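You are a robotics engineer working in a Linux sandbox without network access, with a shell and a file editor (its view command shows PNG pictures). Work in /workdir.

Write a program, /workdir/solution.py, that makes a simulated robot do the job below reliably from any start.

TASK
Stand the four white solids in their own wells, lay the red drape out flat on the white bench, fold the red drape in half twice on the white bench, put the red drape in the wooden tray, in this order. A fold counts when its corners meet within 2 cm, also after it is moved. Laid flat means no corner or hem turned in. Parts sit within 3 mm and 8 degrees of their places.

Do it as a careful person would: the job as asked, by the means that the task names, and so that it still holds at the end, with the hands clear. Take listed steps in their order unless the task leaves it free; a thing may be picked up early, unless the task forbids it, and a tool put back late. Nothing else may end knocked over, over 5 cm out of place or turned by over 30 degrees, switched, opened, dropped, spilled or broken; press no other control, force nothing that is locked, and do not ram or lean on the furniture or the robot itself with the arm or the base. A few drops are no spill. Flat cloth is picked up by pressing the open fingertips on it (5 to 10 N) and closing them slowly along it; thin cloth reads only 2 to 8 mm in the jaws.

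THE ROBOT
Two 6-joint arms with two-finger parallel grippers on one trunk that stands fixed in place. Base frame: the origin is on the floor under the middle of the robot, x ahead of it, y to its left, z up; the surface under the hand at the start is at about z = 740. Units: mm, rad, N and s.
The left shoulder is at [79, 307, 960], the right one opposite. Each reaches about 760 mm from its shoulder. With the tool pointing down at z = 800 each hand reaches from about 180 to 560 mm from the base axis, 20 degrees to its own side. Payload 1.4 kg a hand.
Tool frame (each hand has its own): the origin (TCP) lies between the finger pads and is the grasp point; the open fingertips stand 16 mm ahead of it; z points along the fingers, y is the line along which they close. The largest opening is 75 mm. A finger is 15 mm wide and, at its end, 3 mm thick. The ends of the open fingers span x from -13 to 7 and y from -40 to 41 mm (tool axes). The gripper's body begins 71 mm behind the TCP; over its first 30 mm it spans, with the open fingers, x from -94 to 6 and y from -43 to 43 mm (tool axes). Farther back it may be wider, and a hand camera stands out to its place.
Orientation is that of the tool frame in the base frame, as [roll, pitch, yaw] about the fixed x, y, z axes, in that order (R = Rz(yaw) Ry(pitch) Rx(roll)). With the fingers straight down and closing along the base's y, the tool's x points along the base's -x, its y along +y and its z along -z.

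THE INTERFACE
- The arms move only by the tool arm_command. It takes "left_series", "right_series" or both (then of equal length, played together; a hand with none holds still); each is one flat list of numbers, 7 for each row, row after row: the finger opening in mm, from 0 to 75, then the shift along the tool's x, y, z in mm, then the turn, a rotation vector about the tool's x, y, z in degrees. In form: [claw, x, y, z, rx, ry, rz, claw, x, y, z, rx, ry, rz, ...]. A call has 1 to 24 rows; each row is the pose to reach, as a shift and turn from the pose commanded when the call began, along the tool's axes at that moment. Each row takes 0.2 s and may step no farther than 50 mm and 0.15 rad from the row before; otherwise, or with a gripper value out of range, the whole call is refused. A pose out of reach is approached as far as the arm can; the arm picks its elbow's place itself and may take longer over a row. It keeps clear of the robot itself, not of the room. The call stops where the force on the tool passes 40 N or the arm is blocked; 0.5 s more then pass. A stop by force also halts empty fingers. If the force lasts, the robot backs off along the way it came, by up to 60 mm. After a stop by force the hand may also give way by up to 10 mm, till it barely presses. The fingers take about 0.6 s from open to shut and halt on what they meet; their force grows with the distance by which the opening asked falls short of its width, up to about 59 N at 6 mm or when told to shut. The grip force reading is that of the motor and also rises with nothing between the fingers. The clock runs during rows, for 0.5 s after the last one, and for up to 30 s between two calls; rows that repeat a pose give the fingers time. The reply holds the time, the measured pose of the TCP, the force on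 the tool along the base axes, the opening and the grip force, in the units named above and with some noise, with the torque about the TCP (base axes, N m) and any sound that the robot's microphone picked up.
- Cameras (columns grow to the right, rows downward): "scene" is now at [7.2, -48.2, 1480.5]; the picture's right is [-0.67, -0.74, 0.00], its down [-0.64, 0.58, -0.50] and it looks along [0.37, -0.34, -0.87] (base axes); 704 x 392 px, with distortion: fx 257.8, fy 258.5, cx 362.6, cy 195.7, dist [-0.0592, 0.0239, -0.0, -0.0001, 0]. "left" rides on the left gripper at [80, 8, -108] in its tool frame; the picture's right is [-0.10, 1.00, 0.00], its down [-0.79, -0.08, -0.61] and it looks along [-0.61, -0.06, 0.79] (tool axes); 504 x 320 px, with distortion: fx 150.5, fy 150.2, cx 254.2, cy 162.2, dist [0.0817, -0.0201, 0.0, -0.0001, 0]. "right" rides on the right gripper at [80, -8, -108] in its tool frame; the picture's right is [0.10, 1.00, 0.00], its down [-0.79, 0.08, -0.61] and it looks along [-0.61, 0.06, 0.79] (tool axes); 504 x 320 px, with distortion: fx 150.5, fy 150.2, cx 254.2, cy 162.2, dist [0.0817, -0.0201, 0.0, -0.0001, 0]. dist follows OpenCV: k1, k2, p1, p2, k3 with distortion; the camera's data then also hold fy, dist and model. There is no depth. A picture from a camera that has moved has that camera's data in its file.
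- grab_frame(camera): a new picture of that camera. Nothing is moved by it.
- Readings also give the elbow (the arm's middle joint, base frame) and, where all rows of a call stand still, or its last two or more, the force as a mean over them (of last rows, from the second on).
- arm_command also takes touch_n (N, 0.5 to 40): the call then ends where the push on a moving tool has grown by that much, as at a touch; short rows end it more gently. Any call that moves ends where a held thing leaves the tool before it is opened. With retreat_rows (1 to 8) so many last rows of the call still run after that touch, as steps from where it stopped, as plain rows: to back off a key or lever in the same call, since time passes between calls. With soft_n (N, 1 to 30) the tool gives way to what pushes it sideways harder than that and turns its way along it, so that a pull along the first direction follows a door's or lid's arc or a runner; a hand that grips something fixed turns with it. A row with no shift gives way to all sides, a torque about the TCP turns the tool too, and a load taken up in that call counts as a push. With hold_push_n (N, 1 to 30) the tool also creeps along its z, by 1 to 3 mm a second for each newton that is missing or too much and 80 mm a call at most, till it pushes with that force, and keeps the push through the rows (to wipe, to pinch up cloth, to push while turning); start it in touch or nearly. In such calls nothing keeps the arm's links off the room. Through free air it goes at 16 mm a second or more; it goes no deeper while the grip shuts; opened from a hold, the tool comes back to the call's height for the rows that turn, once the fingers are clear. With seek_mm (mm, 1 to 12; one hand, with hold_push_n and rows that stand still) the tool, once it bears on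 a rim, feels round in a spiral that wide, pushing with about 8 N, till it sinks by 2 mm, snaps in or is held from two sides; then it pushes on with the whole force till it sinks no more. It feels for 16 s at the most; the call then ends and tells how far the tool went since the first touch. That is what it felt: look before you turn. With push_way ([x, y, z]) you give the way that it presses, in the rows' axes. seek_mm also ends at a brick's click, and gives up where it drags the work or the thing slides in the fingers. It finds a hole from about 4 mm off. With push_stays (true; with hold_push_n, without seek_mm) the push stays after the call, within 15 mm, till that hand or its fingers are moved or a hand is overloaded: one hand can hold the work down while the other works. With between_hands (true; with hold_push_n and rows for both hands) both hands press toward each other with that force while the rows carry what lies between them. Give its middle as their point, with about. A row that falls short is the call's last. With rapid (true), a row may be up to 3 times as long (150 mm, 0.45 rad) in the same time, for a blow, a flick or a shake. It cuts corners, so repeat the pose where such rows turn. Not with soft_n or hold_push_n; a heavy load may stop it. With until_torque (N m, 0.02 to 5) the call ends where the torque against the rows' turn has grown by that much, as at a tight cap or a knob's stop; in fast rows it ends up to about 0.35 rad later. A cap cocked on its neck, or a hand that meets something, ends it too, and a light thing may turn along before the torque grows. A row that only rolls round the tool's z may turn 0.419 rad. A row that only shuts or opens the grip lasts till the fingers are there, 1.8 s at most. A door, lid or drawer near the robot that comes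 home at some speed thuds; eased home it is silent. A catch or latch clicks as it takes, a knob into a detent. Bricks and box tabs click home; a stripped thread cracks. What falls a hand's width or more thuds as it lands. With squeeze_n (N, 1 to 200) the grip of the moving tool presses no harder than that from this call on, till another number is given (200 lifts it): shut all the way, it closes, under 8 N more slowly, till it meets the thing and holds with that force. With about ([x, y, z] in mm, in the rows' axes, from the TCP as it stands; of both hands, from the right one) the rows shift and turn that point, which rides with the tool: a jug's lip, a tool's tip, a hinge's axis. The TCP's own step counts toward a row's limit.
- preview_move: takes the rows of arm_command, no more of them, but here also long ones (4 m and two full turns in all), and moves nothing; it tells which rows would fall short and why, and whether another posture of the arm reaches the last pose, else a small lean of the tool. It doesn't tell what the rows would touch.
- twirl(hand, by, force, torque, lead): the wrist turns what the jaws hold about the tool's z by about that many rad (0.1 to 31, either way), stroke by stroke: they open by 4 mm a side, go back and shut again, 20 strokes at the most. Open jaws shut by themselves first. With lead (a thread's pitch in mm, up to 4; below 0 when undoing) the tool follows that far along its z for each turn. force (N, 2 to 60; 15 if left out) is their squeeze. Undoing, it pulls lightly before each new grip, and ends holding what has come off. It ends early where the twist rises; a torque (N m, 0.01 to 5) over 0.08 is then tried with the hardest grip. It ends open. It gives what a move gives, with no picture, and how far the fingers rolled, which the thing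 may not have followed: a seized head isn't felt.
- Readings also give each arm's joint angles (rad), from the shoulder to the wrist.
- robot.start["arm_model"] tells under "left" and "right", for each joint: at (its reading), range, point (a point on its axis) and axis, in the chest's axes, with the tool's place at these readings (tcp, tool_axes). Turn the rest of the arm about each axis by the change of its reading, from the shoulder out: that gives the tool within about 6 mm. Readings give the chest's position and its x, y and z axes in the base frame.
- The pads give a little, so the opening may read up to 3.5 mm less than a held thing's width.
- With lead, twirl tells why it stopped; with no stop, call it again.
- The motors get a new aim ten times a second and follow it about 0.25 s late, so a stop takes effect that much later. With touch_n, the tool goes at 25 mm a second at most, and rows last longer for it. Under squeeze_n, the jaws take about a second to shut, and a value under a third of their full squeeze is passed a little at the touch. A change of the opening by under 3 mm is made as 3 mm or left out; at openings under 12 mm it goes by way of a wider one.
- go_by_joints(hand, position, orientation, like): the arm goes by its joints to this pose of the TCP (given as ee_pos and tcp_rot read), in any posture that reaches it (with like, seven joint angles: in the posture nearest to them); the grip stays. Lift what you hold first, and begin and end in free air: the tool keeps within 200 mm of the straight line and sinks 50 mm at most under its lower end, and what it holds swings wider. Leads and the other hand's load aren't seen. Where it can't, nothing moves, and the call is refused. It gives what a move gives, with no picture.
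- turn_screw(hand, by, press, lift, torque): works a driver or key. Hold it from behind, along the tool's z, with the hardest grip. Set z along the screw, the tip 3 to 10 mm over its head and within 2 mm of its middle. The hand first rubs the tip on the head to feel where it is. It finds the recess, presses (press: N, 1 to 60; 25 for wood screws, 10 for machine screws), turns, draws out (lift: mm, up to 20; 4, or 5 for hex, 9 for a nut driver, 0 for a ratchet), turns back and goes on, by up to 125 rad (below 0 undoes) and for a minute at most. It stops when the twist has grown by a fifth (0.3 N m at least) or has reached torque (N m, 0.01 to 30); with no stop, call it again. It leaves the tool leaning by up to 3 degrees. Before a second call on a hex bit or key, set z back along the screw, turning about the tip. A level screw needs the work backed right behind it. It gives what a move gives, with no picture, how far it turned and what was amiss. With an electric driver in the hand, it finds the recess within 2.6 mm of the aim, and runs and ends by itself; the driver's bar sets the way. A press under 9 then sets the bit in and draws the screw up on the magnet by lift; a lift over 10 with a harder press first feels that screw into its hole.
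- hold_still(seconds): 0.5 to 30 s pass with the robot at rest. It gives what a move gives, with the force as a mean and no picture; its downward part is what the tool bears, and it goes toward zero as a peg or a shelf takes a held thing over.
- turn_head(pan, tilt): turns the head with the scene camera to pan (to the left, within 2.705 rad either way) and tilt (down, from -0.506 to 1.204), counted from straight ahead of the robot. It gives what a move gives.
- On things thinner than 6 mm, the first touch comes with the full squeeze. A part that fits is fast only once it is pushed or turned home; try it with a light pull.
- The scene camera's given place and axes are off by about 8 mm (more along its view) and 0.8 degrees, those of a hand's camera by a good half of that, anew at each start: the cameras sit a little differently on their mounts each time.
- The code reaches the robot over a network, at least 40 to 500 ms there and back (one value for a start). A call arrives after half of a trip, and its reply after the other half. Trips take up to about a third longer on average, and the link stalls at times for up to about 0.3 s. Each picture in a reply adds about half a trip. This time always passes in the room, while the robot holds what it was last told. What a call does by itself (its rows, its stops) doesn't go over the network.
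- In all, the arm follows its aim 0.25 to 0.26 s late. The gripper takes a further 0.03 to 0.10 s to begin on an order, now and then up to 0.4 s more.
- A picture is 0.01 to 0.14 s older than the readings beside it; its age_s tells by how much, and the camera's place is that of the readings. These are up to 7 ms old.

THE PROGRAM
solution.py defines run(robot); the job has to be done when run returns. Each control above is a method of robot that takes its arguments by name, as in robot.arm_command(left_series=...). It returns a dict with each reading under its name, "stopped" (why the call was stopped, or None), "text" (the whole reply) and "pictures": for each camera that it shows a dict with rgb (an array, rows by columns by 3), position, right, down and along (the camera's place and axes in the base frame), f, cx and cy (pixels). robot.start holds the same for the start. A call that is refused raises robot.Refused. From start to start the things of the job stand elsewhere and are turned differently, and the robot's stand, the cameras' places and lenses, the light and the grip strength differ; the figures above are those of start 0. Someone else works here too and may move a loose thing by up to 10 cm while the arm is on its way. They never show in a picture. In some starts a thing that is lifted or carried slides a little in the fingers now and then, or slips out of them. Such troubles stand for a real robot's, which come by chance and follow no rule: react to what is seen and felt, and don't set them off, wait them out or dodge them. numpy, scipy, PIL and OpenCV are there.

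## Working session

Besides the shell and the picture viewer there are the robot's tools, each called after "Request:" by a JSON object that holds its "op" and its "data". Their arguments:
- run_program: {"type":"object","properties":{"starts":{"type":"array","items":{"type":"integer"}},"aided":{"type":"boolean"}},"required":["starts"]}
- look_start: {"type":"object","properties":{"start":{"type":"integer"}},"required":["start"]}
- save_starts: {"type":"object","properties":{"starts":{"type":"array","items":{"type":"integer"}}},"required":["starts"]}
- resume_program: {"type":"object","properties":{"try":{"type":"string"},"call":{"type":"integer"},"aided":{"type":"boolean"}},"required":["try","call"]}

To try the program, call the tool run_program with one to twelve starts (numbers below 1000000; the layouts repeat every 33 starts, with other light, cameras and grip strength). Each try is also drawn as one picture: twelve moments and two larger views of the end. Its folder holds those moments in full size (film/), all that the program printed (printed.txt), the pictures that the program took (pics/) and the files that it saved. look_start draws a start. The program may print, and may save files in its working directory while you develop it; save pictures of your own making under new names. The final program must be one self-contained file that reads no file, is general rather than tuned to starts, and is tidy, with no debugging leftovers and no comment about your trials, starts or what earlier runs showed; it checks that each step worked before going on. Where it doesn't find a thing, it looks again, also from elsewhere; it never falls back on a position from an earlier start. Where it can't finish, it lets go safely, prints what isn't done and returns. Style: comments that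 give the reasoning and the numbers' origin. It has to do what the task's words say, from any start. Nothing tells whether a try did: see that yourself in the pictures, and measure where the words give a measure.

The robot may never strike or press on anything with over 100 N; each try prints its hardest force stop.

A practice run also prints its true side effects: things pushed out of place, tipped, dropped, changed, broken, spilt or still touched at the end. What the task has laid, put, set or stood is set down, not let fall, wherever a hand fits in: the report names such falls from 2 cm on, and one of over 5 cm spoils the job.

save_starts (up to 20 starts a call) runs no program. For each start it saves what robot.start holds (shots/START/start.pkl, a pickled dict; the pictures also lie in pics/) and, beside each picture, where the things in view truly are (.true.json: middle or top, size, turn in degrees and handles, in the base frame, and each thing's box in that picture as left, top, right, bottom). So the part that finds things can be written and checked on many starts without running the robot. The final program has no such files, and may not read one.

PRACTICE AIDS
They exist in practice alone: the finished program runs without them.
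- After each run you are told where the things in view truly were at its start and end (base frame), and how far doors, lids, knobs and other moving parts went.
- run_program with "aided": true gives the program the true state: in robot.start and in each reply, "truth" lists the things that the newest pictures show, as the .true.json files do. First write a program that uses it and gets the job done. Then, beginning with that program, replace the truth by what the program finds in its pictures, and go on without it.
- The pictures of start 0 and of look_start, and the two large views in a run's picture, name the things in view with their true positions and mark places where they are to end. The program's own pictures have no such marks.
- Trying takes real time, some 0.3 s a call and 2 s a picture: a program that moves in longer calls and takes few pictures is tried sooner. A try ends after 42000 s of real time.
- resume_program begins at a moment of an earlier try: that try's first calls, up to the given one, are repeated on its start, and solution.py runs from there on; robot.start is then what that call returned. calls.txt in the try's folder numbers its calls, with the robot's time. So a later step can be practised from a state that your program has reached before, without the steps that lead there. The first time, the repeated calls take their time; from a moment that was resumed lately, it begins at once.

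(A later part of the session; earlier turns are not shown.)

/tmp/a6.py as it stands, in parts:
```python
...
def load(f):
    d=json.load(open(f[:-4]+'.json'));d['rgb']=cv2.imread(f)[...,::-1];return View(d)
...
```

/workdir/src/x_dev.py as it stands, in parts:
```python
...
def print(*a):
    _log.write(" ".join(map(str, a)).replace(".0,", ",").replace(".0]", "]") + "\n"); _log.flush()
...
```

```bash
cd /workdir; cat src/70_see_drape.py src/65_room.py src/x_dev.py src/x_job.py src/x_drape.py src/x_full.py src/x_run.py; cat tools/log.sh tools/b.sh
```

```text
# ---------------------------------------------------------- seeing the drape

CLOTH_Z = BENCH_Z + 1.5
OUTLINE_STEP = 2.0
ZOOM = 3  # outlines are traced in a picture enlarged so many times


def cloth_mask(view):
    """The drape in the enlarged picture, cut where its colour is half blended with the ground's."""
    # This mix of the colours is near zero for white, grey, wood and blue alike.
    redness = view.colour @ np.float32([1, -2, 1])
    core = cv2.morphologyEx(np.uint8(view.red & (redness > 0.05)), cv2.MORPH_OPEN, disc(1))
    share = redness / np.maximum(cv2.dilate(cv2.blur(redness, (3, 3)), disc(2)), 0.05)
    share = np.maximum(share * cv2.dilate(core, disc(2)), cv2.erode(core, disc(1)))
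    return np.uint8(cv2.resize(share, None, fx=ZOOM, fy=ZOOM, interpolation=cv2.INTER_LINEAR) > 0.5)


def fit_line(points):
    """A point on the best line, its direction from the first point on, and the scatter about it."""
    middle = points.mean(0)
    _, spread, axes = np.linalg.svd(points - middle, full_matrices=False)
    return middle, axes[0] * np.sign(axes[0] @ (points[-1] - points[0])), spread[1] / len(points) ** 0.5


def crossing(one, other):
    """Where two fitted lines meet."""
    return one[0] + one[1] * np.linalg.lstsq(np.array([one[1], -other[1]]).T, other[0] - one[0], rcond=None)[0][0]


class Tip:
    """A place where an outline juts out, with the two edges that lead away from it."""

    def __init__(self, outline, index):
        self.index = index
        runs = [outline.run(index, way * DRAPE) for way in (1, -1)]
        # The picture's blur rounds off the first few millimetres.
        lines = [fit_line(run[3:22]) for run in runs]
        _, self.hems, scatters = zip(*lines)
        self.angle = np.arccos(np.clip(np.dot(*self.hems), -1, 1))
        self.bluntness = norm(crossing(*lines) - runs[0][0])
        self.p = crossing(*lines) if self.bluntness < 7 else runs[0][0]
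        self.scatter = max(scatters)
        self.lengths = [self.smooth_length(run) for run in runs]
        inside = self.p + np.mgrid[8:41:4, 8:41:4].reshape(2, -1).T @ np.array(self.hems)
        self.roughness = np.log(sample(outline.view.grey, outline.view.project(inside)) + 0.02).std()
        doubts = [(self.angle - np.pi / 2) / 0.2, self.bluntness / 10, self.scatter / 1.0, self.roughness / 0.1,
                  60 / sum(self.lengths)]
        self.cornerness = 1 / (1 + np.square(doubts).sum() ** 2)

    @staticmethod
    def smooth_length(run):
        """How far an edge goes on without a kink."""
        ways = unit(run[10:] - run[3:-7])
        kinks = np.append((ways[7:] * ways[:-7]).sum(1) < np.cos(0.4), True)
        return (kinks.argmax() + 12) * OUTLINE_STEP


class Outline:
    """The drape's outline in a view, as points on the bench, anticlockwise."""

    def __init__(self, view):
        self.view = view
        contours = cv2.findContours(cloth_mask(view), cv2.RETR_EXTERNAL, cv2.CHAIN_APPROX_NONE)[0]
        contour = max(contours, key=cv2.contourArea, default=())
        if len(contour) < 60 * ZOOM:
            raise Failed("the drape is not to be seen")
        points = view.on_plane((contour[:, 0] + 0.5) / ZOOM - 0.5, CLOTH_Z)
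        points = np.clip(np.mean([np.roll(points, k, 0) for k in range(-2, 3)], 0), -1200, 1200)
        area = cv2.contourArea(np.float32(points[:, :2]), oriented=True)
        points, self.area = points[::1 if area > 0 else -1], abs(area)
        way = np.cumsum(norm(points - np.roll(points, 1, 0)))
        stops = np.arange(0, way[-1], OUTLINE_STEP)
        self.points = np.array([np.interp(stops, way, k, period=way[-1]) for k in points.T]).T

    def run(self, index, length):
        """The points from index on for so many mm, clockwise if that is below zero."""
        steps = np.sign(length) * np.arange(abs(length) / OUTLINE_STEP)
        return self.points[(index + steps.astype(int)) % len(self.points)]

    def tips(self):
        ahead, behind = (unit(np.roll(self.points, k, 0) - self.points) for k in (-9, 9))
        turn = np.arctan2(np.cross(ahead, behind)[:, 2], -(ahead * behind).sum(1))
        sharpest = turn >= np.max([np.roll(turn, k) for k in range(-9, 10)], 0)
        seen = sample(cv2.erode(self.view.open, disc(2)), self.view.project(self.points)) > 0
        return [Tip(self, i) for i in np.flatnonzero(sharpest & seen & (turn > 0.45))]

    def end(self, way):
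        """The tip that lies farthest that way."""
        return Tip(self, (self.points @ way).argmax())

    def lack(self, place):
        """How far a place lies outside the outline."""
        return -cv2.pointPolygonTest(np.float32(self.points[:, :2]), tuple(place[:2]), True)

    def agreement(self, view, place):
        """How well another view agrees on the cloth round a place: its overlap over the union."""
        spots = at_height(place, CLOTH_Z) + np.mgrid[-90:91:6, -90:91:6, 0:1].reshape(3, -1).T
        (was_red, was_bare), (is_red, is_bare) = (sample(np.dstack([v.red & v.open, v.bench]), v.project(spots)).T
                                                  for v in (self.view, view))
        overlap = (was_red & is_red).sum() + 1
        return overlap / (overlap + (was_red & is_bare | was_bare & is_red).sum())

    def bare(self, frame):
        """The points that have the bench beside them, not a hand, and the outward normals there, in a frame."""
        out = np.cross(unit(np.roll(self.points, -4, 0) - np.roll(self.points, 4, 0)), UP)
        bare = sample(self.view.bench, self.view.project(self.points + 10 * out)) > 0
        return (self.points[bare] - frame.p) @ frame.R, out[bare] @ frame.R

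    def find_end(self, guess, width):
        """The frame in the middle of a straight end of the drape, x pointing away from the cloth.

        Hands may hide the corners, so it is fitted to the end's edge and to the side edges next to it.
        """
        frame = guess
        for reach in (75, 25, 10):
            (x, y, _), (ahead, aside, _) = (table.T for table in self.bare(frame))
            on_end = (ahead > 0.85) & (abs(x) < reach) & (abs(y) < width / 2 + reach)
            if on_end.sum() < width / 4 / OUTLINE_STEP:
                raise Failed("the end of the drape does not lie where it should")
            slope, shift = siegelslopes(x[on_end], y[on_end])
            near = abs(x - shift - slope * y + 50) < 40
            offsets = [(y + slope * (x - shift - slope * y) - side * width / 2)[near & (side * aside > 0.85)]
                       for side in (1, -1)]
            offsets = [np.median(o[abs(o) < reach]) for o in offsets if (abs(o) < reach).sum() > 5]
            if not offsets:
                raise Failed("the sides of the drape are hidden")
            middle = np.mean(offsets)
            frame = frame.at(frame.place(np.array([shift + slope * middle, middle, 0])), frame.R @ rz(-np.arctan(slope)))
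        return frame


class Quad:
    """Four corners fitted to an outline, anticlockwise from the far left one as seen along yaw."""

    def __init__(self, outline, yaw):
        self.outline = outline
        box = cv2.boxPoints(cv2.minAreaRect(np.float32(outline.points[:, :2])))
        ways = sorted(box - box.mean(0), key=lambda way: (heading(way) - yaw) % (2 * np.pi))
        # Each corner is the point that lies farthest out between the box's two sides there.
        ends = [(outline.points[:, :2] @ (unit(way - ways[i - 1]) + unit(way - ways[i - 3]))).argmax()
                for i, way in enumerate(ways)]
        runs = [outline.run(a, max(30, (b - a) % len(outline.points)) * OUTLINE_STEP)
                for a, b in zip(ends, np.roll(ends, -1))]
        # The sides' ends are left out, so that a corner that is turned in is found where it belongs.
        self.corners = np.array([crossing(*(fit_line(run[len(run) // 9:len(run) * 2 // 5])
                                            for run in (runs[i - 1][::-1], runs[i]))) for i in range(4)])
        sides = np.roll(self.corners, -1, 0) - self.corners
        self.p, self.lengths, self.out = self.corners.mean(0), norm(sides), np.cross(unit(sides), UP)
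        self.middles = self.corners + sides / 2
        self.blunt = np.array([outline.lack(corner) for corner in self.corners])
        self.waves = np.array([abs((run[len(run) // 9:-len(run) // 9] - corner) @ out).max()
                               for run, corner, out in zip(runs, self.corners, self.out)])
        print("   quad", self.p[:2], "len", self.lengths, "blunt", self.blunt, "waves", self.waves, "area %.3f" % (outline.area / DRAPE ** 2))  # dev
# ---------------------------------------------------------------- making room

DRAPE = 395.0  # the side of the square drape
SHEET = Prism("drape", 4, DRAPE, 0.1)
LAY_REACH = 740.0    # from a shoulder to a corner over which the hand can still hold the drape up
NEAREST_X = 214.0    # nearer than this, the robot's beam keeps an upright hand from the hem
ROOM = 30.0          # wanted round the flat drape, which lands within 20 mm of its aim
FINGER_ROOM = 45.0   # wanted beside an edge that is to be pinched


def pinched(margin, ample):
    """A cost that is zero for an ample margin, 1 for none and infinite for less."""
    return np.inf if margin < 0 else max(0.0, 1 - margin / ample) ** 2


def site_cost(cell, site):
    """How bad a place is for the flat drape; its x axis is the way in which the drape is drawn out."""
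    corners = site.place(site.corners[:4])
    reaches = norm((corners - np.repeat([cell.left.shoulder, cell.right.shoulder], 2, 0))[:, :2])
    cost = 2 * pinched(LAY_REACH - reaches.max(), 110) + pinched(corners[:, 0].min() - NEAREST_X, 25)
    if cost == np.inf:
        return cost
    beside_holder = room_round(site, [cell.holder]) - ROOM / 2
    # The tray is easy to shift; the filled holder is left alone if at all possible.
    return (cost + pinched(cell.edge_gap(corners).min() - 8, ROOM) + pinched(cell.wall_gap(corners, 0) - 40, ROOM)
            + pinched(room_round(site, [cell.board]) - 8, ROOM) + 1.5 * site.yaw ** 2
            + min(pinched(beside_holder, 40), 1.5 + abs(beside_holder) / 25)
            + max(0.0, FINGER_ROOM - room_round(site, [cell.tray])) / 300)


def free_places(cell, thing, within):
    """The poses on the bench to which the holder or the tray can slide straight, the nearest first."""
    steps = np.arange(-15, 16) * within / 15
    turns = (0.0, wrap(cell.bench.yaw - thing.yaw, np.pi / 2))[:1 + (thing is cell.tray)]
    others = cell.neighbours(thing)
    least = min(8.0, room_round(thing, others) - 1)
    for x, y, turn in sorted(itertools.product(steps, steps, turns), key=lambda m: np.hypot(*m[:2]) + 150 * abs(m[2])):
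        way = [thing.at(thing.p + [t * x, t * y, 0], rz(t * turn) @ thing.R) for t in (1, 0.75, 0.5, 0.25)]
        corners = way[0].place(thing.corners)
        if (cell.edge_gap(corners).min() > -thing.across / 9 and cell.wall_gap(corners, 0) > 20
                and all(room_round(pose, others) > least for pose in way)):
            yield way[0]


def nearest_place(cell, thing, within, suits):
    """The nearest free place that suits and to which a hand can bring the thing, or None."""
    if suits(thing):
        return thing
    tried = []
    for goal in free_places(cell, thing, within):
        if all(norm(goal.p - p) > within / 8 for p in tried) and suits(goal):
            if cell.shift_plan(thing, goal)[0] > 0:
                return goal
            tried.append(goal.p)
            if len(tried) == 6:
                break
    return None


def plan_site(cell):
    """Where to lay the drape out, and where the holder and the tray must stand for that."""
    sites = [SHEET.at([x, y, BENCH_Z], rz(np.radians(yaw)))
             for x, y, yaw in itertools.product(range(390, 521, 10), range(-450, 451, 10), range(-30, 31, 5))]
    tried = []
    for cost, site in sorted(((site_cost(cell, site), site) for site in sites), key=first):
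        if cost == np.inf:
            break
        if all(norm(site.p - p) > 15 for p in tried):
            tried.append(site.p)
            goals = {thing: nearest_place(cell, thing, within, lambda goal: room_round(goal, [site]) > least(goal))
                     for thing, within, least in ((cell.holder, 180, lambda goal: ROOM / (1 + (goal is cell.holder))),
                                                  (cell.tray, 260, lambda goal: FINGER_ROOM))}
            if all(goals.values()):
                print("site", site.p[:2], round(np.degrees(site.yaw)), "%.2f" % cost, len(tried), [(goal.p - thing.p)[:2] for thing, goal in goals.items()])  # dev
                return site, goals
    raise Failed("there is no room to lay the drape out")


def clear_site(cell, site):
    """The site if it is still free, else a new one, with the holder and the tray shifted off it."""
    if site and room_round(site, [cell.holder, cell.tray]) > 5:
        return site
    site, goals = plan_site(cell)
    for thing, goal in goals.items():
        cell.shift(thing, goal)
    return site
import os, pickle, time, traceback
np.set_printoptions(precision=1, suppress=True, linewidth=170)
T0, LIMIT = time.time(), 3300
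_log = open("log.txt", "w")
_texts = open("texts.txt", "w")
def print(*a):
    _log.write(" ".join(map(str, a)).replace(".0,", ",").replace(".0]", "]") + "\n"); _log.flush()
TRUTH, SPY = {}, []
START = int(os.getcwd().split("start")[-1].split("_")[0]) if "start" in os.getcwd() else -1
def show(view, things, tag, points=(), scale=2):
    im = cv2.resize(np.clip(view.colour[..., ::-1] * 215, 0, 255).astype(np.uint8), None, fx=scale, fy=scale, interpolation=cv2.INTER_CUBIC)
    sets = [t.place(t.edges(view.p)[0]) for t in things if t] + [np.reshape(p, (-1, 3)) for p in points]
    for P, col in zip(sets, itertools.cycle([(0, 255, 0), (255, 0, 0), (0, 255, 255), (255, 0, 255), (255, 255, 0)])):
        for u in view.project(P):
            if abs(u).max() < 5000: cv2.circle(im, tuple(int(round(16 * ((x + .5) * scale - .5))) for x in u), 16 if len(P) > 8 else 40, col, -1, cv2.LINE_AA, 4)
    name = "dbg_%03d_%s" % (SPY[0].calls, tag); cv2.imwrite(name + ".jpg", im)
    v = copy.copy(view); v.evidence = {}; v.colour = v.colour.astype(np.float16); v.grey = None
    pickle.dump(dict(view={k: x for k, x in v.__dict__.items() if k != "camera"}, things=[(t.name, t.p, t.R) for t in things if t], points=points, truth=dict(TRUTH)), open(name + ".pkl", "wb"))
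def miss(solid):
    t = next((t for n, t in TRUTH.items() if n.endswith(solid.name) and "centre" in t), None)
    return t and "vs truth %s tilt %.0f/%d" % (solid.p - t["centre"], np.degrees(np.arccos(min(1, solid.R[2, 2]))), t["tilt"])
class Spy:
    """Counts calls and keeps the truth."""
    def __init__(self, robot):
        self._r = robot; self.start = robot.start; self.Refused = robot.Refused; self.calls = 0; self.truth = TRUTH; SPY.append(self); self._see(robot.start)
    def _see(self, r):
        self.truth.update({t["name"]: t for t in r.get("truth") or []})
    def __getattr__(self, name):
        f = getattr(self._r, name)
        def call(**kw):
            if time.time() - T0 > LIMIT: raise TimeoutError("dev limit")
            self.calls += 1; r = f(**kw); self._see(r)
            _texts.write("%d %s %r\n" % (self.calls, name, {k: v for k, v in r.items() if k in ("text", "stopped")})); _texts.flush()
            return r
        return call
def run(robot):
    try: main(Spy(robot))
    except Exception: print(traceback.format_exc())
    print("real %.0f" % (time.time() - T0))
def drape(tag=""):
    d = TRUTH.get("red drape")
    if d: print("DRAPE", tag, d["own_corners"], "open", d["lies_open"], "top", d["top_z"], "call", SPY[0].calls, "real %.0f" % (time.time() - T0))
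def keep(cell, **more):
    g = cell.first_glance, cell.robot, cell.reply; cell.first_glance = cell.robot = cell.reply = None
    def plain(o):
        if isinstance(o, (Arm, Camera, Prism)): return {k: v for k, v in o.__dict__.items() if k != "arm"}
    pickle.dump(dict(arms=[plain(a) for a in cell.arms], cams=[plain(c) for c in cell.cameras.values()], things={k: plain(getattr(cell, k)) for k in ("holder", "tray", "board", "bench")},
                     solids={k: (s.p, s.R) for k, s in cell.solids.items()}, seated=cell.seated, homes={k: (s.p, s.R) for k, s in cell.homes.items()}, more=more), open("keep_%03d.pkl" % SPY[0].calls, "wb"))
    cell.first_glance, cell.robot, cell.reply = g
def restore(robot, run, call):
    d = pickle.load(open("/workdir/runs/%s/keep_%03d.pkl" % (run, call), "rb")); robot.calls = call
    robot.start = dict(pickle.load(open("/workdir/shots/0/start.pkl", "rb")), **{k: v for k, v in robot.start.items() if k != "pictures"})
    c = Cell(robot)
    for o, s in zip(c.arms + list(c.cameras.values()), d["arms"] + d["cams"]): o.__dict__.update(s)
    for k, s in d["things"].items(): o = copy.copy(HOLDER); o.__dict__.update(s); setattr(c, k, o)
    shapes = {s.name: s for s in SOLIDS + [HOLDER, TRAY]}
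    c.solids = {k: shapes[k].at(*v) for k, v in d["solids"].items()}; c.homes = {k: shapes[k].at(*v) for k, v in d["homes"].items()}; c.seated = d["seated"]
    return c, d["more"]
def own(): return np.array(TRUTH["red drape"]["own_corners"], float) * [1, 1, 0] + BENCH_Z * UP
def variant():
    v = open("/tmp/variants").read().split("\n"); open("/tmp/variants", "w").write("\n".join(v[1:])); print("VARIANT", v[0]); return eval("dict(%s)" % v[0])
def tips(cell): print("     tips", *[fingertips(a.pose) for a in cell.arms if a.claw == 0], [a.width for a in cell.arms if a.claw == 0])
def is_corner(p): return "red drape" in TRUTH and "".join(str(i) for i, d in enumerate(norm(own() - p)) if d < 25)
def gaps(n, R):
    """Where the corners lie from the lowest one, in axes R (x toward the free hems)."""
    if "red drape" not in TRUTH: return
    o = np.array(TRUTH["red drape"]["own_corners"], float) @ R
    if n == 1:
        o = o[np.argsort(-o[:, 1])]; pairs = [p[np.argsort(p[:, 2])] for p in (o[:2], o[2:])]
        print("GAPS1", *[(p[1] - p[0]).round() for p in pairs], "worst %.0f" % max(norm(p[1] - p[0]) for p in pairs))
    else:
        o = o[np.argsort(o[:, 2])]; print("GAPS%d" % n, *(o[1:] - o[0]).round(), "worst %.0f xy %.0f" % (cdist(o, o).max(), cdist(o[:, :2], o[:, :2]).max()))
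def inframe(cell, f):
    if "red drape" in TRUTH: print("   FRAME corners", *((np.array(TRUTH["red drape"]["own_corners"]) - f.p) @ f.R).round(), "tips", *[((fingertips(a.pose) - f.p) @ f.R).round() for a in cell.arms if a.claw == 0])
def layers(spine):
    if "red drape" in TRUTH:
        o = np.array(TRUTH["red drape"]["own_corners"], float) @ rz(heading(-spine))
        print("GAPS3", *(o - o.mean(0)).round(), "worst %.0f" % cdist(o, o).max())


def main(robot):
    v = variant(); exec(v.get("x", ""), globals())
    c, more = restore(robot, v["run"], v["call"])
    job = Job.__new__(Job); job.cell = c; job.hands = Hands(c); job.spreading = Spreading(job.hands); job.spreading.site = SHEET.at(*more["site"])
    job.spreading.by_hem = more.get("by_hem", 0)
    if "site" in v: job.spreading.site.p[:2] = v["site"]
    f = Folding(job.hands, job.spreading.site); spine = -level(more.get("yaw", 0))
    if "s" in v["do"]: job.spreading.run()
    if "1" in v["do"]: job.persist(f.first)
    if "2" in v["do"]: spine = job.persist(f.second)
    if "f" in v["do"]: spine = f.finish(more["yaw"])
    if "t" in v["do"]: job.persist(Stowing(job.hands, spine).run)
    if "b" in v["do"]: job.put_back(c.tray); layers(level(0))


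def main(robot):
    globals().update(ATTEMPTS=1, ROUNDS=7)
    exec(dict(l.split(" ", 1) for l in open("/tmp/bystart").read().strip().split("\n")).get(str(START), ""), globals())
    job = Job(robot); job.seating.run = job.seating.finish = lambda: None; job.put_back = lambda thing: None
    try: job.run()
    finally: print("DONE", job.done, "calls", robot.calls)


def main(robot):
    globals().update(ATTEMPTS=1, ROUNDS=14)
    job = Job(robot)
    try: job.run()
    finally: print("DONE", job.done, "calls", robot.calls)


def main(robot):
    v = variant(); exec(v.get("x", ""), globals())
    c, more = restore(robot, v["run"], v["call"]); h = Hands(c); L, R = c.arms
    exec(open("/tmp/exp.py").read(), {**globals(), **locals()})
#!/bin/bash
# log.sh RUNDIR... : the log without noise
cd /workdir; for d in "$@"; do echo "== $d"; grep -vE "refind|shut |lack 0.0|pressed|^  File|^    [~^a-z]|^Traceback|^During|^$|SEATED|^   width |hover|   set |opened|^   slid|stroked" runs/$d/log.txt | sed 's/; the commanded.*one//; s/(the readings.*stop)//; s/DRAPE \([a-z]*\) \[\[.*\]\]/DRAPE \1/; s/\([0-9]\)\.[0-9]\b\([] ]\)/\1\2/g; s/\. / /g; s/\.\]/]/g; s/  */ /g; s/\[ /[/g; s/agreement/ag/; s/stopped in row//' | cut -c1-150; done
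#!/bin/bash
# b.sh [extra files]: concatenates src/NN_*.py and the extras into solution.py
cd /workdir; python3 - "$@" <<'P'
import sys,glob
fs=sorted(glob.glob('src/[0-9]*.py'))+['src/'+a for a in sys.argv[1:]]
s='\n\n\n'.join(open(f).read().strip('\n') for f in fs)+'\n'
if len(sys.argv)==1: s=''.join(l for l in s.splitlines(True) if not l.rstrip().endswith('# dev'))
compile(s,'solution.py','exec');open('solution.py','w').write(s);print(len(s.splitlines()),'lines')
P
date
```

```bash
cd /workdir; cat src/00_head.py src/20_motion.py
```

```text
"""Seat four solids in their wells, then spread, fold and stow a drape."""
import copy
import itertools
import re

import cv2
import numpy as np
from scipy.optimize import least_squares
from scipy.spatial.distance import cdist
from scipy.spatial.transform import Rotation
from scipy.stats import siegelslopes

BENCH_Z = 740.0
UP = np.array([0.0, 0.0, 1.0])


class Failed(Exception):
    """A step could not be done; the text says why."""


class Stopped(Failed):
    """A move ended before its last row."""


class Moved(Failed):
    """A thing is not where it was seen, or was not gripped; nothing is spoilt yet."""


def rx(a):
    c, s = np.cos(a), np.sin(a)
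    return np.array([[1, 0, 0], [0, c, -s], [0, s, c]])


def ry(a):
    c, s = np.cos(a), np.sin(a)
    return np.array([[c, 0, s], [0, 1, 0], [-s, 0, c]])


def rz(a):
    c, s = np.cos(a), np.sin(a)
    return np.array([[c, -s, 0], [s, c, 0], [0, 0, 1]])


def turn_matrix(vector):
    return cv2.Rodrigues(np.asarray(vector, float))[0]


def turn_vector(matrix):
    return cv2.Rodrigues(np.asarray(matrix, float))[0].ravel()


def norm(v):
    return np.linalg.norm(v, axis=-1)


def unit(v):
    v = np.asarray(v, float)
    return v / np.maximum(norm(v), 1e-9)[..., None]


def heading(v):
    return np.arctan2(v[1], v[0])


def level(angle):
    """The level unit vector with that heading."""
    return np.array([np.cos(angle), np.sin(angle), 0.0])


def wrap(angle, period=2 * np.pi):
    return (angle + period / 2) % period - period / 2


def at_height(p, z):
    return np.array([p[0], p[1], z], float)


def first(items):
    return items[0]
# -------------------------------------------------------------------- motion

# The joints are springs (N m per rad) with dry friction: each comes to rest
# short of its aim by DEAD_BAND, half the width of its hysteresis loop.
STIFFNESS = np.array([80.0, 80.0, 80.0, 10.0, 10.0, 10.0])
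DEAD_BAND = np.radians([0.3, 1.45, 1.0, 0.8, 0.65, 0.55])
# Behind the motor, each link trails by the play of its gear.
GEAR_PLAY = np.radians([0.14, 0.08, 0.04, 0.04, 0.07, 0.08])
JITTER = np.radians(0.15)  # the scatter of where a joint comes to rest
ROW_MM, ROW_RAD, CALL_ROWS = 48.0, 0.145, 24  # just inside arm_command's limits
ARMS_APART = 25.0  # each arm may trail its command by some 10 mm
DETOURS = sorted(itertools.product(range(0, 121, 20), range(-60, 121, 20)), key=lambda d: np.hypot(*d))
LIFT = 95.0  # how far a hand comes straight down and goes straight up
CLEAR_Z = BENCH_Z + 115  # a hand above this passes over everything on the bench


def spread_over(knots, count, way=None):
    """So many even steps through knots that lie so far along a way; the first knot is left out."""
    way = np.arange(len(knots)) if way is None else way
    return np.array([np.interp(np.linspace(0, way[-1], count + 1)[1:], way, k) for k in np.transpose(knots)]).T


class Arm:
    """One arm: what it was told, what it reads, and how its readings err."""

    def __init__(self, hand, reading):
        self.hand, self.shoulder = hand, SHOULDER[hand]
        self.ahead = inverse(hand, self.shoulder + [300, 0, -100], tool_turn(0))
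        self.set_error(np.zeros(12))
        self.wall = level(0), 1000.0  # the way to the wall behind the bench and its distance, once they are known
        self.update(reading)
        self.told, self.claw = self.read, OPEN  # the pose that the next rows count from
        self.forget_aim()

    def forget_aim(self):
        self.drag = np.zeros(6)  # the way that each joint last moved, -1 to 1
        self.aim = self.q        # the true joint angles that are aimed at
        self.push = np.zeros(3)  # the force that the tool is asked to exert
        self.trim = np.zeros(6)  # what settling has added to the command

    def set_error(self, error):
        """Six joint offsets, then a shift and a turn of the whole arm.

        The shift is counted at a tool ahead of the shoulder, where it is least.
        """
        self.error, self.offset, self.turn = error, error[:6], turn_matrix(error[9:])
        read, true = (forward(self.hand, self.ahead + d)[0] for d in (0, self.offset))
        self.shift = read + error[6:9] - self.turn @ true

    def tool(self, q):
        """The true pose of the tool at true joint angles."""
        p, R = forward(self.hand, q)
        return self.turn @ p + self.shift, self.turn @ R

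    def joints(self, p, R):
        return inverse(self.hand, (p - self.shift) @ self.turn, self.turn.T @ R)

    def update(self, reading):
        turn = Rotation.from_euler("xyz", reading[self.hand + "_tcp_rot"]).as_matrix()
        self.read = (np.array(reading[self.hand + "_ee_pos"], float), turn)
        self.width = float(reading[self.hand + "_width"])
        self.force = np.array(reading[self.hand + "_contact_force"], float)

    @property
    def q(self):
        return inverse(self.hand, *self.read) + self.offset - GEAR_PLAY * self.drag

    @property
    def pose(self):
        return self.tool(self.q)

    @property
    def goal(self):
        return self.tool(self.aim)

    def leeways(self, p, R):
        """About the radians left to the joint stops, to singular elbow, wrist and shoulder, to robot, wall and bench."""
        q = self.joints(p, R)
        short = norm(self.tool(q)[0] - p) if q[2] <= ELBOW_STRAIGHT else 0.0
        centres, radii = p + OPEN_HAND[:, :3] @ R.T, OPEN_HAND[:, 3]
        # Within 0.35 rad of a straight elbow, its friction alone reads as 40 N and stops the arm.
        return np.append(np.minimum(q - self.offset - Q_LOW, Q_HIGH + self.offset - q),
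                         [0.5 * (q[2] - ELBOW_STRAIGHT - 0.35) - short / 100, 1.25 - abs(q[4] - np.pi / 2),
                          (norm((p - R @ HAND - self.shoulder)[:2]) - 45) / 300,
                          (body_gap(self.hand, q - self.offset) - 10) / 150,
                          (self.wall[1] - centres @ self.wall[0] - radii).min() / 200,
                          (centres[:, 2] - radii - BENCH_Z)[BEHIND_FINGERS].min() / 70])

    def leeway(self, p, R):
        return self.leeways(p, R).min()

    def line(self, p, R=None, step=30.0, rows=1, start=None):
        """Joint rows that take the tool along a straight line."""
        p0, R0 = start or self.goal
        turn = turn_vector(R0.T @ (R0 if R is None else R))
        n = int(np.ceil(max(rows, norm(p - p0) / step, norm(turn) * 280 / step)))
        return [self.joints(p0 + t * (p - p0), R0 @ turn_matrix(t * turn))
                for t in np.arange(1, n + 1) / n]

    def swing(self, p, R, floor=CLEAR_Z, step=40.0):
        """Joint rows to a pose: by the joints, but over floor and round the robot itself."""
        def cleared(q):
            place, turn = self.tool(q)
            lowest = (place[2] + OPEN_HAND[:, :3] @ turn[2] - OPEN_HAND[:, 3]).min()
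            place = place + max(0.0, floor - lowest) * UP
            out = level(heading(place - self.shoulder))
            for rise, away in DETOURS:
                if self.leeway(place + rise * UP + away * out, turn) > enough:
                    return self.joints(place + rise * UP + away * out, turn)
            return q

        enough = min(0.08, self.leeway(p, R), self.leeway(*self.goal)) - 0.01
        end = self.joints(p, R)
        knots = np.array([self.aim, *map(cleared, np.linspace(self.aim, end, 25)), end])
        poses = [self.tool(q) for q in knots]
        way = np.cumsum([0] + [max(norm(b[0] - a[0]), 300 * norm(turn_vector(a[1].T @ b[1])), 1e-3)
                               for a, b in zip(poses, poses[1:])])
        self.trim = np.zeros(6)
        return spread_over(knots, int(np.ceil(way[-1] / step)), way)

    def order(self, q, push):
        """The pose to command so that the joints come to q and the tool exerts push."""
        self.drag = np.clip(self.drag + (q - self.aim) / 0.002, -1, 1)
        self.aim, self.push = q, push
        points, _, p, _ = chain(self.hand, q)
        band = DEAD_BAND.copy()
        # The shoulder's friction grows with its load, so with the wrist's reach.
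        band[1] *= 0.55 + 0.45 * norm((points[3] - points[1])[:2]) / 380
        spring = jacobian(self.hand, q)[:3].T @ push / 1000 / STIFFNESS
        told = q - self.offset + self.drag * (band + GEAR_PLAY) + spring + self.trim
        told[2] = max(told[2], ELBOW_STRAIGHT + 0.1)
        return forward(self.hand, np.clip(told, Q_LOW + 0.04, Q_HIGH - 0.04))

    def make_up(self):
        """Add to the command what each joint still lacks, where that is more than its jitter."""
        lack = self.aim - self.q
        matters = abs(lack) > JITTER + GEAR_PLAY
        # A joint that has gone too far must cross its dead band again, and then tends to jump.
        back = matters & (lack * self.drag < 0)
        self.trim += matters * lack - back * np.sign(lack) * 2 * JITTER
        self.drag = np.where(matters, np.sign(lack), self.drag)


def in_short_rows(tracks):
    """The same tracks, with rows put in wherever a step is longer than arm_command takes."""
    rows = {arm: [arm.told] for arm in tracks}
    for poses in zip(*tracks.values()):
        steps = [(p - old[-1][0], turn_vector(old[-1][1].T @ R), claw)
                 for (p, R, claw), old in zip(poses, rows.values())]
        parts = int(max(max(norm(shift) / ROW_MM, norm(turn) / ROW_RAD) for shift, turn, _ in steps)) + 1
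        for (shift, turn, claw), old in zip(steps, rows.values()):
            p, R = old[-1][:2]
            old += [(p + t * shift, R @ turn_matrix(t * turn), claw) for t in np.arange(1, parts + 1) / parts]
    return {arm: old[1:] for arm, old in rows.items()}


class Rig:
    """The robot with its two arms."""

    def __init__(self, robot):
        self.robot = robot
        self.left, self.right = self.arms = [Arm(hand, robot.start) for hand in SIDE]
        self.reply = robot.start

    def note(self, reply):
        self.reply = reply
        for arm in self.arms:
            arm.update(reply)

    def wait(self, seconds):
        self.note(self.robot.hold_still(seconds=seconds))

    def play(self, paths, claw=None, push=(0, 0, 0), rest=2):
        """Run joint rows ({arm: rows}) while the opening and the push ramp to new values.

        The wrists need two rows of rest to catch up.
        """
        n = max(len(path) for path in paths.values())
        tracks = {arm: [] for arm in paths}
        for arm, path in paths.items():
            claw0, push0 = arm.claw, arm.push
            claw1 = claw0 if claw is None else claw[arm] if isinstance(claw, dict) else claw
            for t, q in zip(np.arange(1, n + 1) / n, spread_over([arm.aim, *path], n)):
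                pose = arm.order(q, push0 + t * (np.asarray(push) - push0))
                opening = claw0 + t * (claw1 - claw0)
                # To narrow openings the fingers go by way of a wider one, which would ruck the cloth up.
                tracks[arm].append((*pose, opening * (opening > 13)))
            tracks[arm] += tracks[arm][-1:] * rest
        self.follow(tracks)

    def follow(self, tracks):
        """Command poses ({arm: [(place, turn, opening)]}), call after call.

        A joint that sticks in its dead band can stop a call as blocked, and a change in a pinched
        fold as a lost load. These are worth going on after, as is a joint that grazes its end.
        """
        stops = 0
        while any(tracks.values()):
            tracks = in_short_rows(tracks)
            done = min(CALL_ROWS, *map(len, tracks.values()))
            series = {}
            for arm, track in tracks.items():
                p0, R0 = arm.told
                series[arm.hand + "_series"] = [
                    float(x) for p, R, claw in track[:done]
                    for x in (np.clip(claw, 0, OPEN), *(R0.T @ (p - p0)), *np.degrees(turn_vector(R0.T @ R)))]
            self.note(self.robot.arm_command(**series))
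            short = re.search(".*out of reach.*", self.reply["text"])
            trouble = self.reply["stopped"] or (short and short[0])
            if trouble:
                print("  !", trouble[:150], [a.width for a in tracks])  # dev
                row = re.search(r"row (\d+)", trouble)
                done, stops = min(done, int(row[1])) if row else done, stops + 1 + ("outside" in trouble)
            for arm, track in tracks.items():
                arm.told, arm.claw = track[done - 1][:2], track[done - 1][2]
                if trouble:
                    self.resync(arm)
            if trouble and (stops > 3 or not re.search("blocked|left the|at its end|this posture", trouble)):
                for arm in tracks:
                    arm.forget_aim()
                raise Stopped(trouble)
            tracks = {arm: track[done - bool(trouble and not short):] for arm, track in tracks.items()}

    def resync(self, arm):
        """Make the commanded pose known again by commanding the present one in the base frame."""
        p, R = arm.told = arm.read
        try:
            self.note(self.robot.go_by_joints(
                hand=arm.hand, position=p.tolist(),
                orientation=Rotation.from_matrix(R).as_euler("xyz").tolist(),
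                like=list(self.reply[arm.hand + "_joint angles"])))
        except self.robot.Refused as refusal:
            print("The commanded pose is taken from the reading:", refusal)

    def move(self, arm, p, R=None, step=30.0, **options):
        self.play({arm: arm.line(p, R, step)}, **options)

    def stay(self, arms, rows, **options):
        """Rows in which only the opening or the push changes."""
        self.play({arm: [arm.aim] * rows for arm in arms}, **options)

    def settle(self, arms, within=2.5, tries=3):
        """Correct the command till the tools read within so many mm of their goals."""
        for _ in range(tries):
            off = [arm for arm in arms if norm(arm.pose[0] - arm.goal[0]) > within]
            if not off:
                return
            for arm in off:
                arm.make_up()
            self.stay(off, 2, rest=0)

    def travel(self, arm, p, R, floor=CLEAR_Z, **options):
        self.travel_all({arm: (p, R)}, floor, **options)

    def travel_all(self, poses, floor=CLEAR_Z, **options):
        """Swing arms to poses ({arm: pose}), bowing outward or one after the other if that keeps them apart."""
        def gaps(rows):
            return np.array([arms_gap(*(dict(zip(rows, row)).get(arm, arm.aim) for arm in self.arms))
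                             for row in zip(*rows.values())])

        paths = {arm: [arm.aim, *arm.swing(*pose, floor)] for arm, pose in poses.items()}
        n, choices = max(map(len, paths.values())) - 1, []
        bow = np.outer(np.minimum(1, 2 * np.sin(np.linspace(0, np.pi, n + 1)[1:])), [-1, 0, 0, 0, 0, 0])
        enough = min(ARMS_APART, *gaps({arm: (path[0], path[-1]) for arm, path in paths.items()})) - 2
        for aside, late in itertools.product((0.0, 0.15, 0.3, 0.5, 0.7), (None, *paths)[:2 * len(paths) - 1]):
            rows = {arm: spread_over(path, n) + aside * bow for arm, path in paths.items()}
            if aside and min(arm.leeway(*arm.tool(q)) for arm in rows for q in rows[arm]) < 0:
                continue
            if late:
                rows = {arm: np.pad(rows[arm], [(n, 0) if arm is late else (0, n), (0, 0)], "edge") for arm in rows}
            choices.append((gaps(rows).min(), rows))
            if choices[-1][0] > enough:
                break
        self.play(max(choices, key=first)[1], **options)

    def let_go(self, arms, claw):
        """Ease the push, open and rise from where the hands truly are."""
        poses = {arm: arm.pose for arm in arms}
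        for arm in arms:
            arm.trim = np.zeros(6)
        self.play({arm: arm.line(*pose) for arm, pose in poses.items()}, rest=1)
        self.stay(arms, 3, claw=claw, rest=1)
        self.play({arm: arm.line(p + np.clip(CLEAR_Z + 45 - p[2], 0, LIFT) * UP, step=12)
                   for arm, (p, _) in poses.items()})

    def back_off(self, arms):
        """After a stop: take the hands a little up and toward their shoulders, as far as they go."""
        for arm in arms:
            arm.forget_aim()
            try:
                back = at_height(arm.shoulder - arm.goal[0], 0)
                self.move(arm, arm.goal[0] + (norm(back) - 300) / 5 * unit(back) + 40 * UP, step=20)
            except Stopped as trouble:
                print(f"The {arm.hand} hand is held up: {trouble}")

    def park(self, arms, tries=4):
        """Swing arms, folded short, to their own sides, out of the scene camera's way."""
        poses = {}
        for arm in arms:
            yaw = -SIDE[arm.hand] * np.radians(118)
            place = arm.shoulder + 210 * level(yaw) + 20 * UP
            if norm(arm.goal[0] - place) > 30:
                poses[arm] = place, tool_turn(yaw)
        try:
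            if poses:
                self.travel_all(poses)
        except Stopped:
            if tries == 1:
                raise
            self.back_off(poses)
            self.park(arms, tries - 1)
```

```bash
cd /workdir; ls runs | tail -30; for d in 076* 084* 086* 087* 088* 089* 090* 099*; do :; done; for d in runs/076* runs/084* runs/08[6-9]* runs/090* runs/099*; do echo "== $d"; grep -E "VARIANT|GAPS|widths|^   (press|part|shut|lift|drawn) \[" $d/log.txt | sed 's/\. / /g; s/\.\]/]/g; s/  */ /g; s/\[ /[/g' | cut -c1-190; done
```

```text
072_start102
073_start102
074_start102
075_start102
076_start102
077_start102
078_start102
079_start102
080_start102
081_start110
081_start111
082_start2
082_start5
083_start5
084_start5
085_start5
086_start5
087_start5
088_start5
089_start5
090_start5
091_start5
092_start5
093_start5
094_start5
095_start5
096_start5
097_start5
098_start5
099_start5
== runs/076_start102
VARIANT run="073_start102",call=337,do="12t"
 widths [2, 2] call 349
GAPS1 [-16 8 2] [-1 21 1] worst 21
GAPS1 [-17 7 2] [-4 21 1] worst 21
 widths [2.4, 2.6] call 389
GAPS2 [-23 2 0] [-14 -18 2] [-5 -4 8] worst 23 xy 23
GAPS3 [-23 2 0] [-14 -18 2] [-5 -4 8] worst 23 xy 23
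 widths [2.6] call 413
GAPS3 [-23 2 0] [-10 -3 8] [-26 -16 14] worst 33 xy 30
GAPS3 [51 200 3] [19 10 4] [64 206 16] worst 216 xy 215
GAPS3 [49 199 0] [19 9 2] [63 205 14] worst 215 xy 214
 widths [1.9] call 434
GAPS3 [-42 -194 3] [15 13 4] [-23 -179 6] worst 214 xy 214
GAPS3 [-34 -156 1] [-49 -132 1] [16 12 4] worst 175 xy 175
GAPS3 [-34 -156 1] [-46 -134 1] [16 12 4] worst 175 xy 175
 widths [2.6] call 454
GAPS3 [-29 -157 1] [-38 -146 2] [13 16 3] worst 178 xy 178
GAPS3 [-8 -20 0] [-2 -189 1] [-12 -185 3] worst 189 xy 189
GAPS3 [-7 -20 0] [2 -186 1] [-8 -182 2] worst 186 xy 186
 widths [2.2] call 472
GAPS3 [-8 -20 0] [9 -182 1] [-1 -174 3] worst 182 xy 182
GAPS3 [-14 -16 0] [-78 -146 1] [-45 -157 17] worst 166 xy 166
== runs/084_start5
VARIANT run="082_start5",call=212,do="ft"
 widths [2.2, 2.5] call 225
GAPS2 [-21 3 0] [0 17 0] [-4 1 1] worst 25 xy 25
GAPS3 [-21 3 0] [0 17 0] [-4 1 1] worst 25 xy 25
 widths [2.5] call 261
GAPS3 [-21 3 0] [-1 16 0] [-12 1 1] worst 24 xy 24
GAPS3 [-2 13 0] [8 24 0] [13 6 1] worst 25 xy 25
GAPS3 [-1 13 0] [9 24 0] [14 6 1] worst 26 xy 26
 widths [2.8] call 281
GAPS3 [-1 12 0] [9 23 0] [14 5 1] worst 25 xy 25
GAPS3 [2 13 0] [13 23 0] [16 5 2] worst 26 xy 26
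GAPS3 [2 13 0] [13 23 0] [16 5 2] worst 26 xy 26
== runs/086_start5
VARIANT run="085_start5",call=218,span=38
== runs/087_start5
VARIANT run="085_start5",call=218,span=48,ease=(20,2,0)
GAPS2 [-70 -107 0] [-67 -95 0] [-83 19 0] worst 128 xy 128
== runs/088_start5
VARIANT run="085_start5",call=218,span=72
GAPS2 [-44 -6 0] [-18 9 0] [19 11 1] worst 65 xy 65
== runs/089_start5
VARIANT run="085_start5",call=218,span=72,ease=(24,2,0)
GAPS2 [43 -16 1] [-2 -11 1] [61 -7 3] worst 63 xy 63
== runs/090_start5
VARIANT run="085_start5",call=218,span=48,force=3
GAPS2 [-25 -3 0] [-19 2 0] [-14 -1 1] worst 25 xy 25
== runs/099_start5
VARIANT run="091_start5",call=192,do="2"
 press [200 -91] [180 -95] [-196 -91] [-195 -87] tips [-1.2 84.6 0.7] [-1.4 -82.2 1.6] [47.7, 48]
 shut [194 -86] [176 -96] [-179 -91] [-185 -84] tips [-0.7 83.5 0.7] [-0.2 -80.9 1.4] [4, 1.9]
 lift [195 -85] [177 -96] [-179 -91] [-186 -84] tips [1.5 76.8 20.8] [0.2 -80.1 19.2] [4, 1.9]
GAPS2 [67 -13 1] [15 -94 1] [11 -91 1] worst 96 xy 96
```

```bash
cd /workdir; python3 - <<'P'
import pickle,glob,json
f=sorted(glob.glob('runs/099_start5/dbg_*.pkl'))
print(f)
d=pickle.load(open(f[-1],'rb'))
print(d['truth']['red drape'])
P
cat runs/090*/log.txt | cut -c1-200 | tail -32
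```

```text
['runs/099_start5/dbg_221_press.pkl', 'runs/099_start5/dbg_223_shut.pkl', 'runs/099_start5/dbg_225_lift.pkl', 'runs/099_start5/dbg_235_folded.pkl']
{'name': 'red drape', 'centre': [426.0, 104.0, 748.0], 'corners': [[296.0, 108.0, 767.0], [403.0, -53.0, 758.0], [555.0, 52.0, 741.0], [417.0, 238.0, 747.0]], 'top_z': 784.0, 'own_corners': [[553.0, 148.0, 741.0], [555.0, 52.0, 741.0], [550.0, 52.0, 741.0], [490.0, 121.0, 740.0]], 'lies_open': 0.29}
VARIANT run="085_start5",call=218,span=48,force=3
   FRAME corners [202. -96.   1.] [198. -98.   1.] [-195.  -99.    2.] [-194.  -93.    1.] tips
   hover [-7.4  2.3 -3.9] [-0.5 -0.5 -0.4]
  press  [0. 0.] [-1.  0.] [0. 0.] [0. 0.] tips [-6. 87.  1.] [ -2. -82.   1.] [48, 48]
  shut   [-18.  -5.] [-20.  -3.] [22. -7.] [ 20. -10.] tips [-3. 83.  1.] [  1. -80.   1.] [3.1, 2.5]
  lift   [-22.  -9.] [-23.  -7.] [20. -7.] [ 18. -10.] tips [-1. 81. 18.] [ -0. -81.  22.] [3.1, 2.5]
   FRAME corners [ 180. -105.    1.] [ 175. -105.    1.] [-175. -107.    1.] [-176. -103.    1.] tips [-1. 81. 18.] [ -0. -81.  22.]
   lack 0.00 [  0.   0.   0.  24. -35.  -9.]
   lack 0.00 [  0.   0.   0.  24. -36.  -9.]
   stretch 187 170
   FRAME corners [ 159. -100.   18.] [ 152. -109.   45.] [ 124. -102.   27.] [126. -99.  31.] tips [149.  87. 204.] [149. -84. 205.]
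GAPS2 [-25.  -3.   0.] [-19.   2.   0.] [-14.  -1.   1.] worst 25 xy 25
   FRAME corners [ 104. -121.    1.] [  90. -122.    2.] [  79. -124.    1.] [  85. -119.    1.] tips [-67.  84.  19.] [-72. -85.  17.]
real 177
```

```bash
cd /workdir; python3 - <<'P'
import pickle,glob,json
for f in sorted(glob.glob('runs/07[7-9]*/dbg_*.pkl')+glob.glob('runs/080*/dbg_*.pkl')+glob.glob('runs/08[4-9]*/dbg_*.pkl')+glob.glob('runs/09[089]*/dbg_*.pkl')):
    d=pickle.load(open(f,'rb'))['truth'].get('red drape')
    if d: print(f[5:].replace('_start','/').replace('dbg_','').replace('.pkl',''), d['top_z']-740, end=' | ')
P
echo; python3 -c "import mujoco" 2>&1; ls start0 start0/pics; grep -A12 -i drape start0/pics/000_scene.true.json 2>/dev/null | head -5
```

```text
077/102/350_shut 27.0 | 077/102/351_shut 27.0 | 077/102/362_shut 34.0 | 077/102/363_shut 34.0 | 078/102/353_shut 24.0 | 078/102/354_shut 24.0 | 078/102/363_shut 34.0 | 078/102/364_shut 34.0 | 079/102/350_shut 18.0 | 079/102/351_shut 18.0 | 079/102/353_shut 109.0 | 079/102/354_shut 109.0 | 080/102/349_shut 20.0 | 080/102/350_shut 20.0 | 080/102/352_shut 108.0 | 080/102/353_shut 108.0 | 084/5/226_got 37.0 | 084/5/231_hang 221.0 | 084/5/237_folded 19.0 | 084/5/238_stow 19.0 | 084/5/271_stow 53.0 | 084/5/290_stow 45.0 | 098/5/208_arch 24.0 | 098/5/211_over 24.0 | 098/5/212_over 24.0 | 098/5/215_astride 24.0 | 098/5/216_astride 24.0 | 098/5/218_shut 24.0 | 098/5/219_shut 24.0 | 099/5/221_press 16.0 | 099/5/223_shut 22.0 | 099/5/225_lift 38.0 | 099/5/235_folded 44.0 | 
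start0:
pics

start0/pics:
000_left.json
000_left.png
000_right.json
000_right.png
000_scene.json
000_scene.png
```

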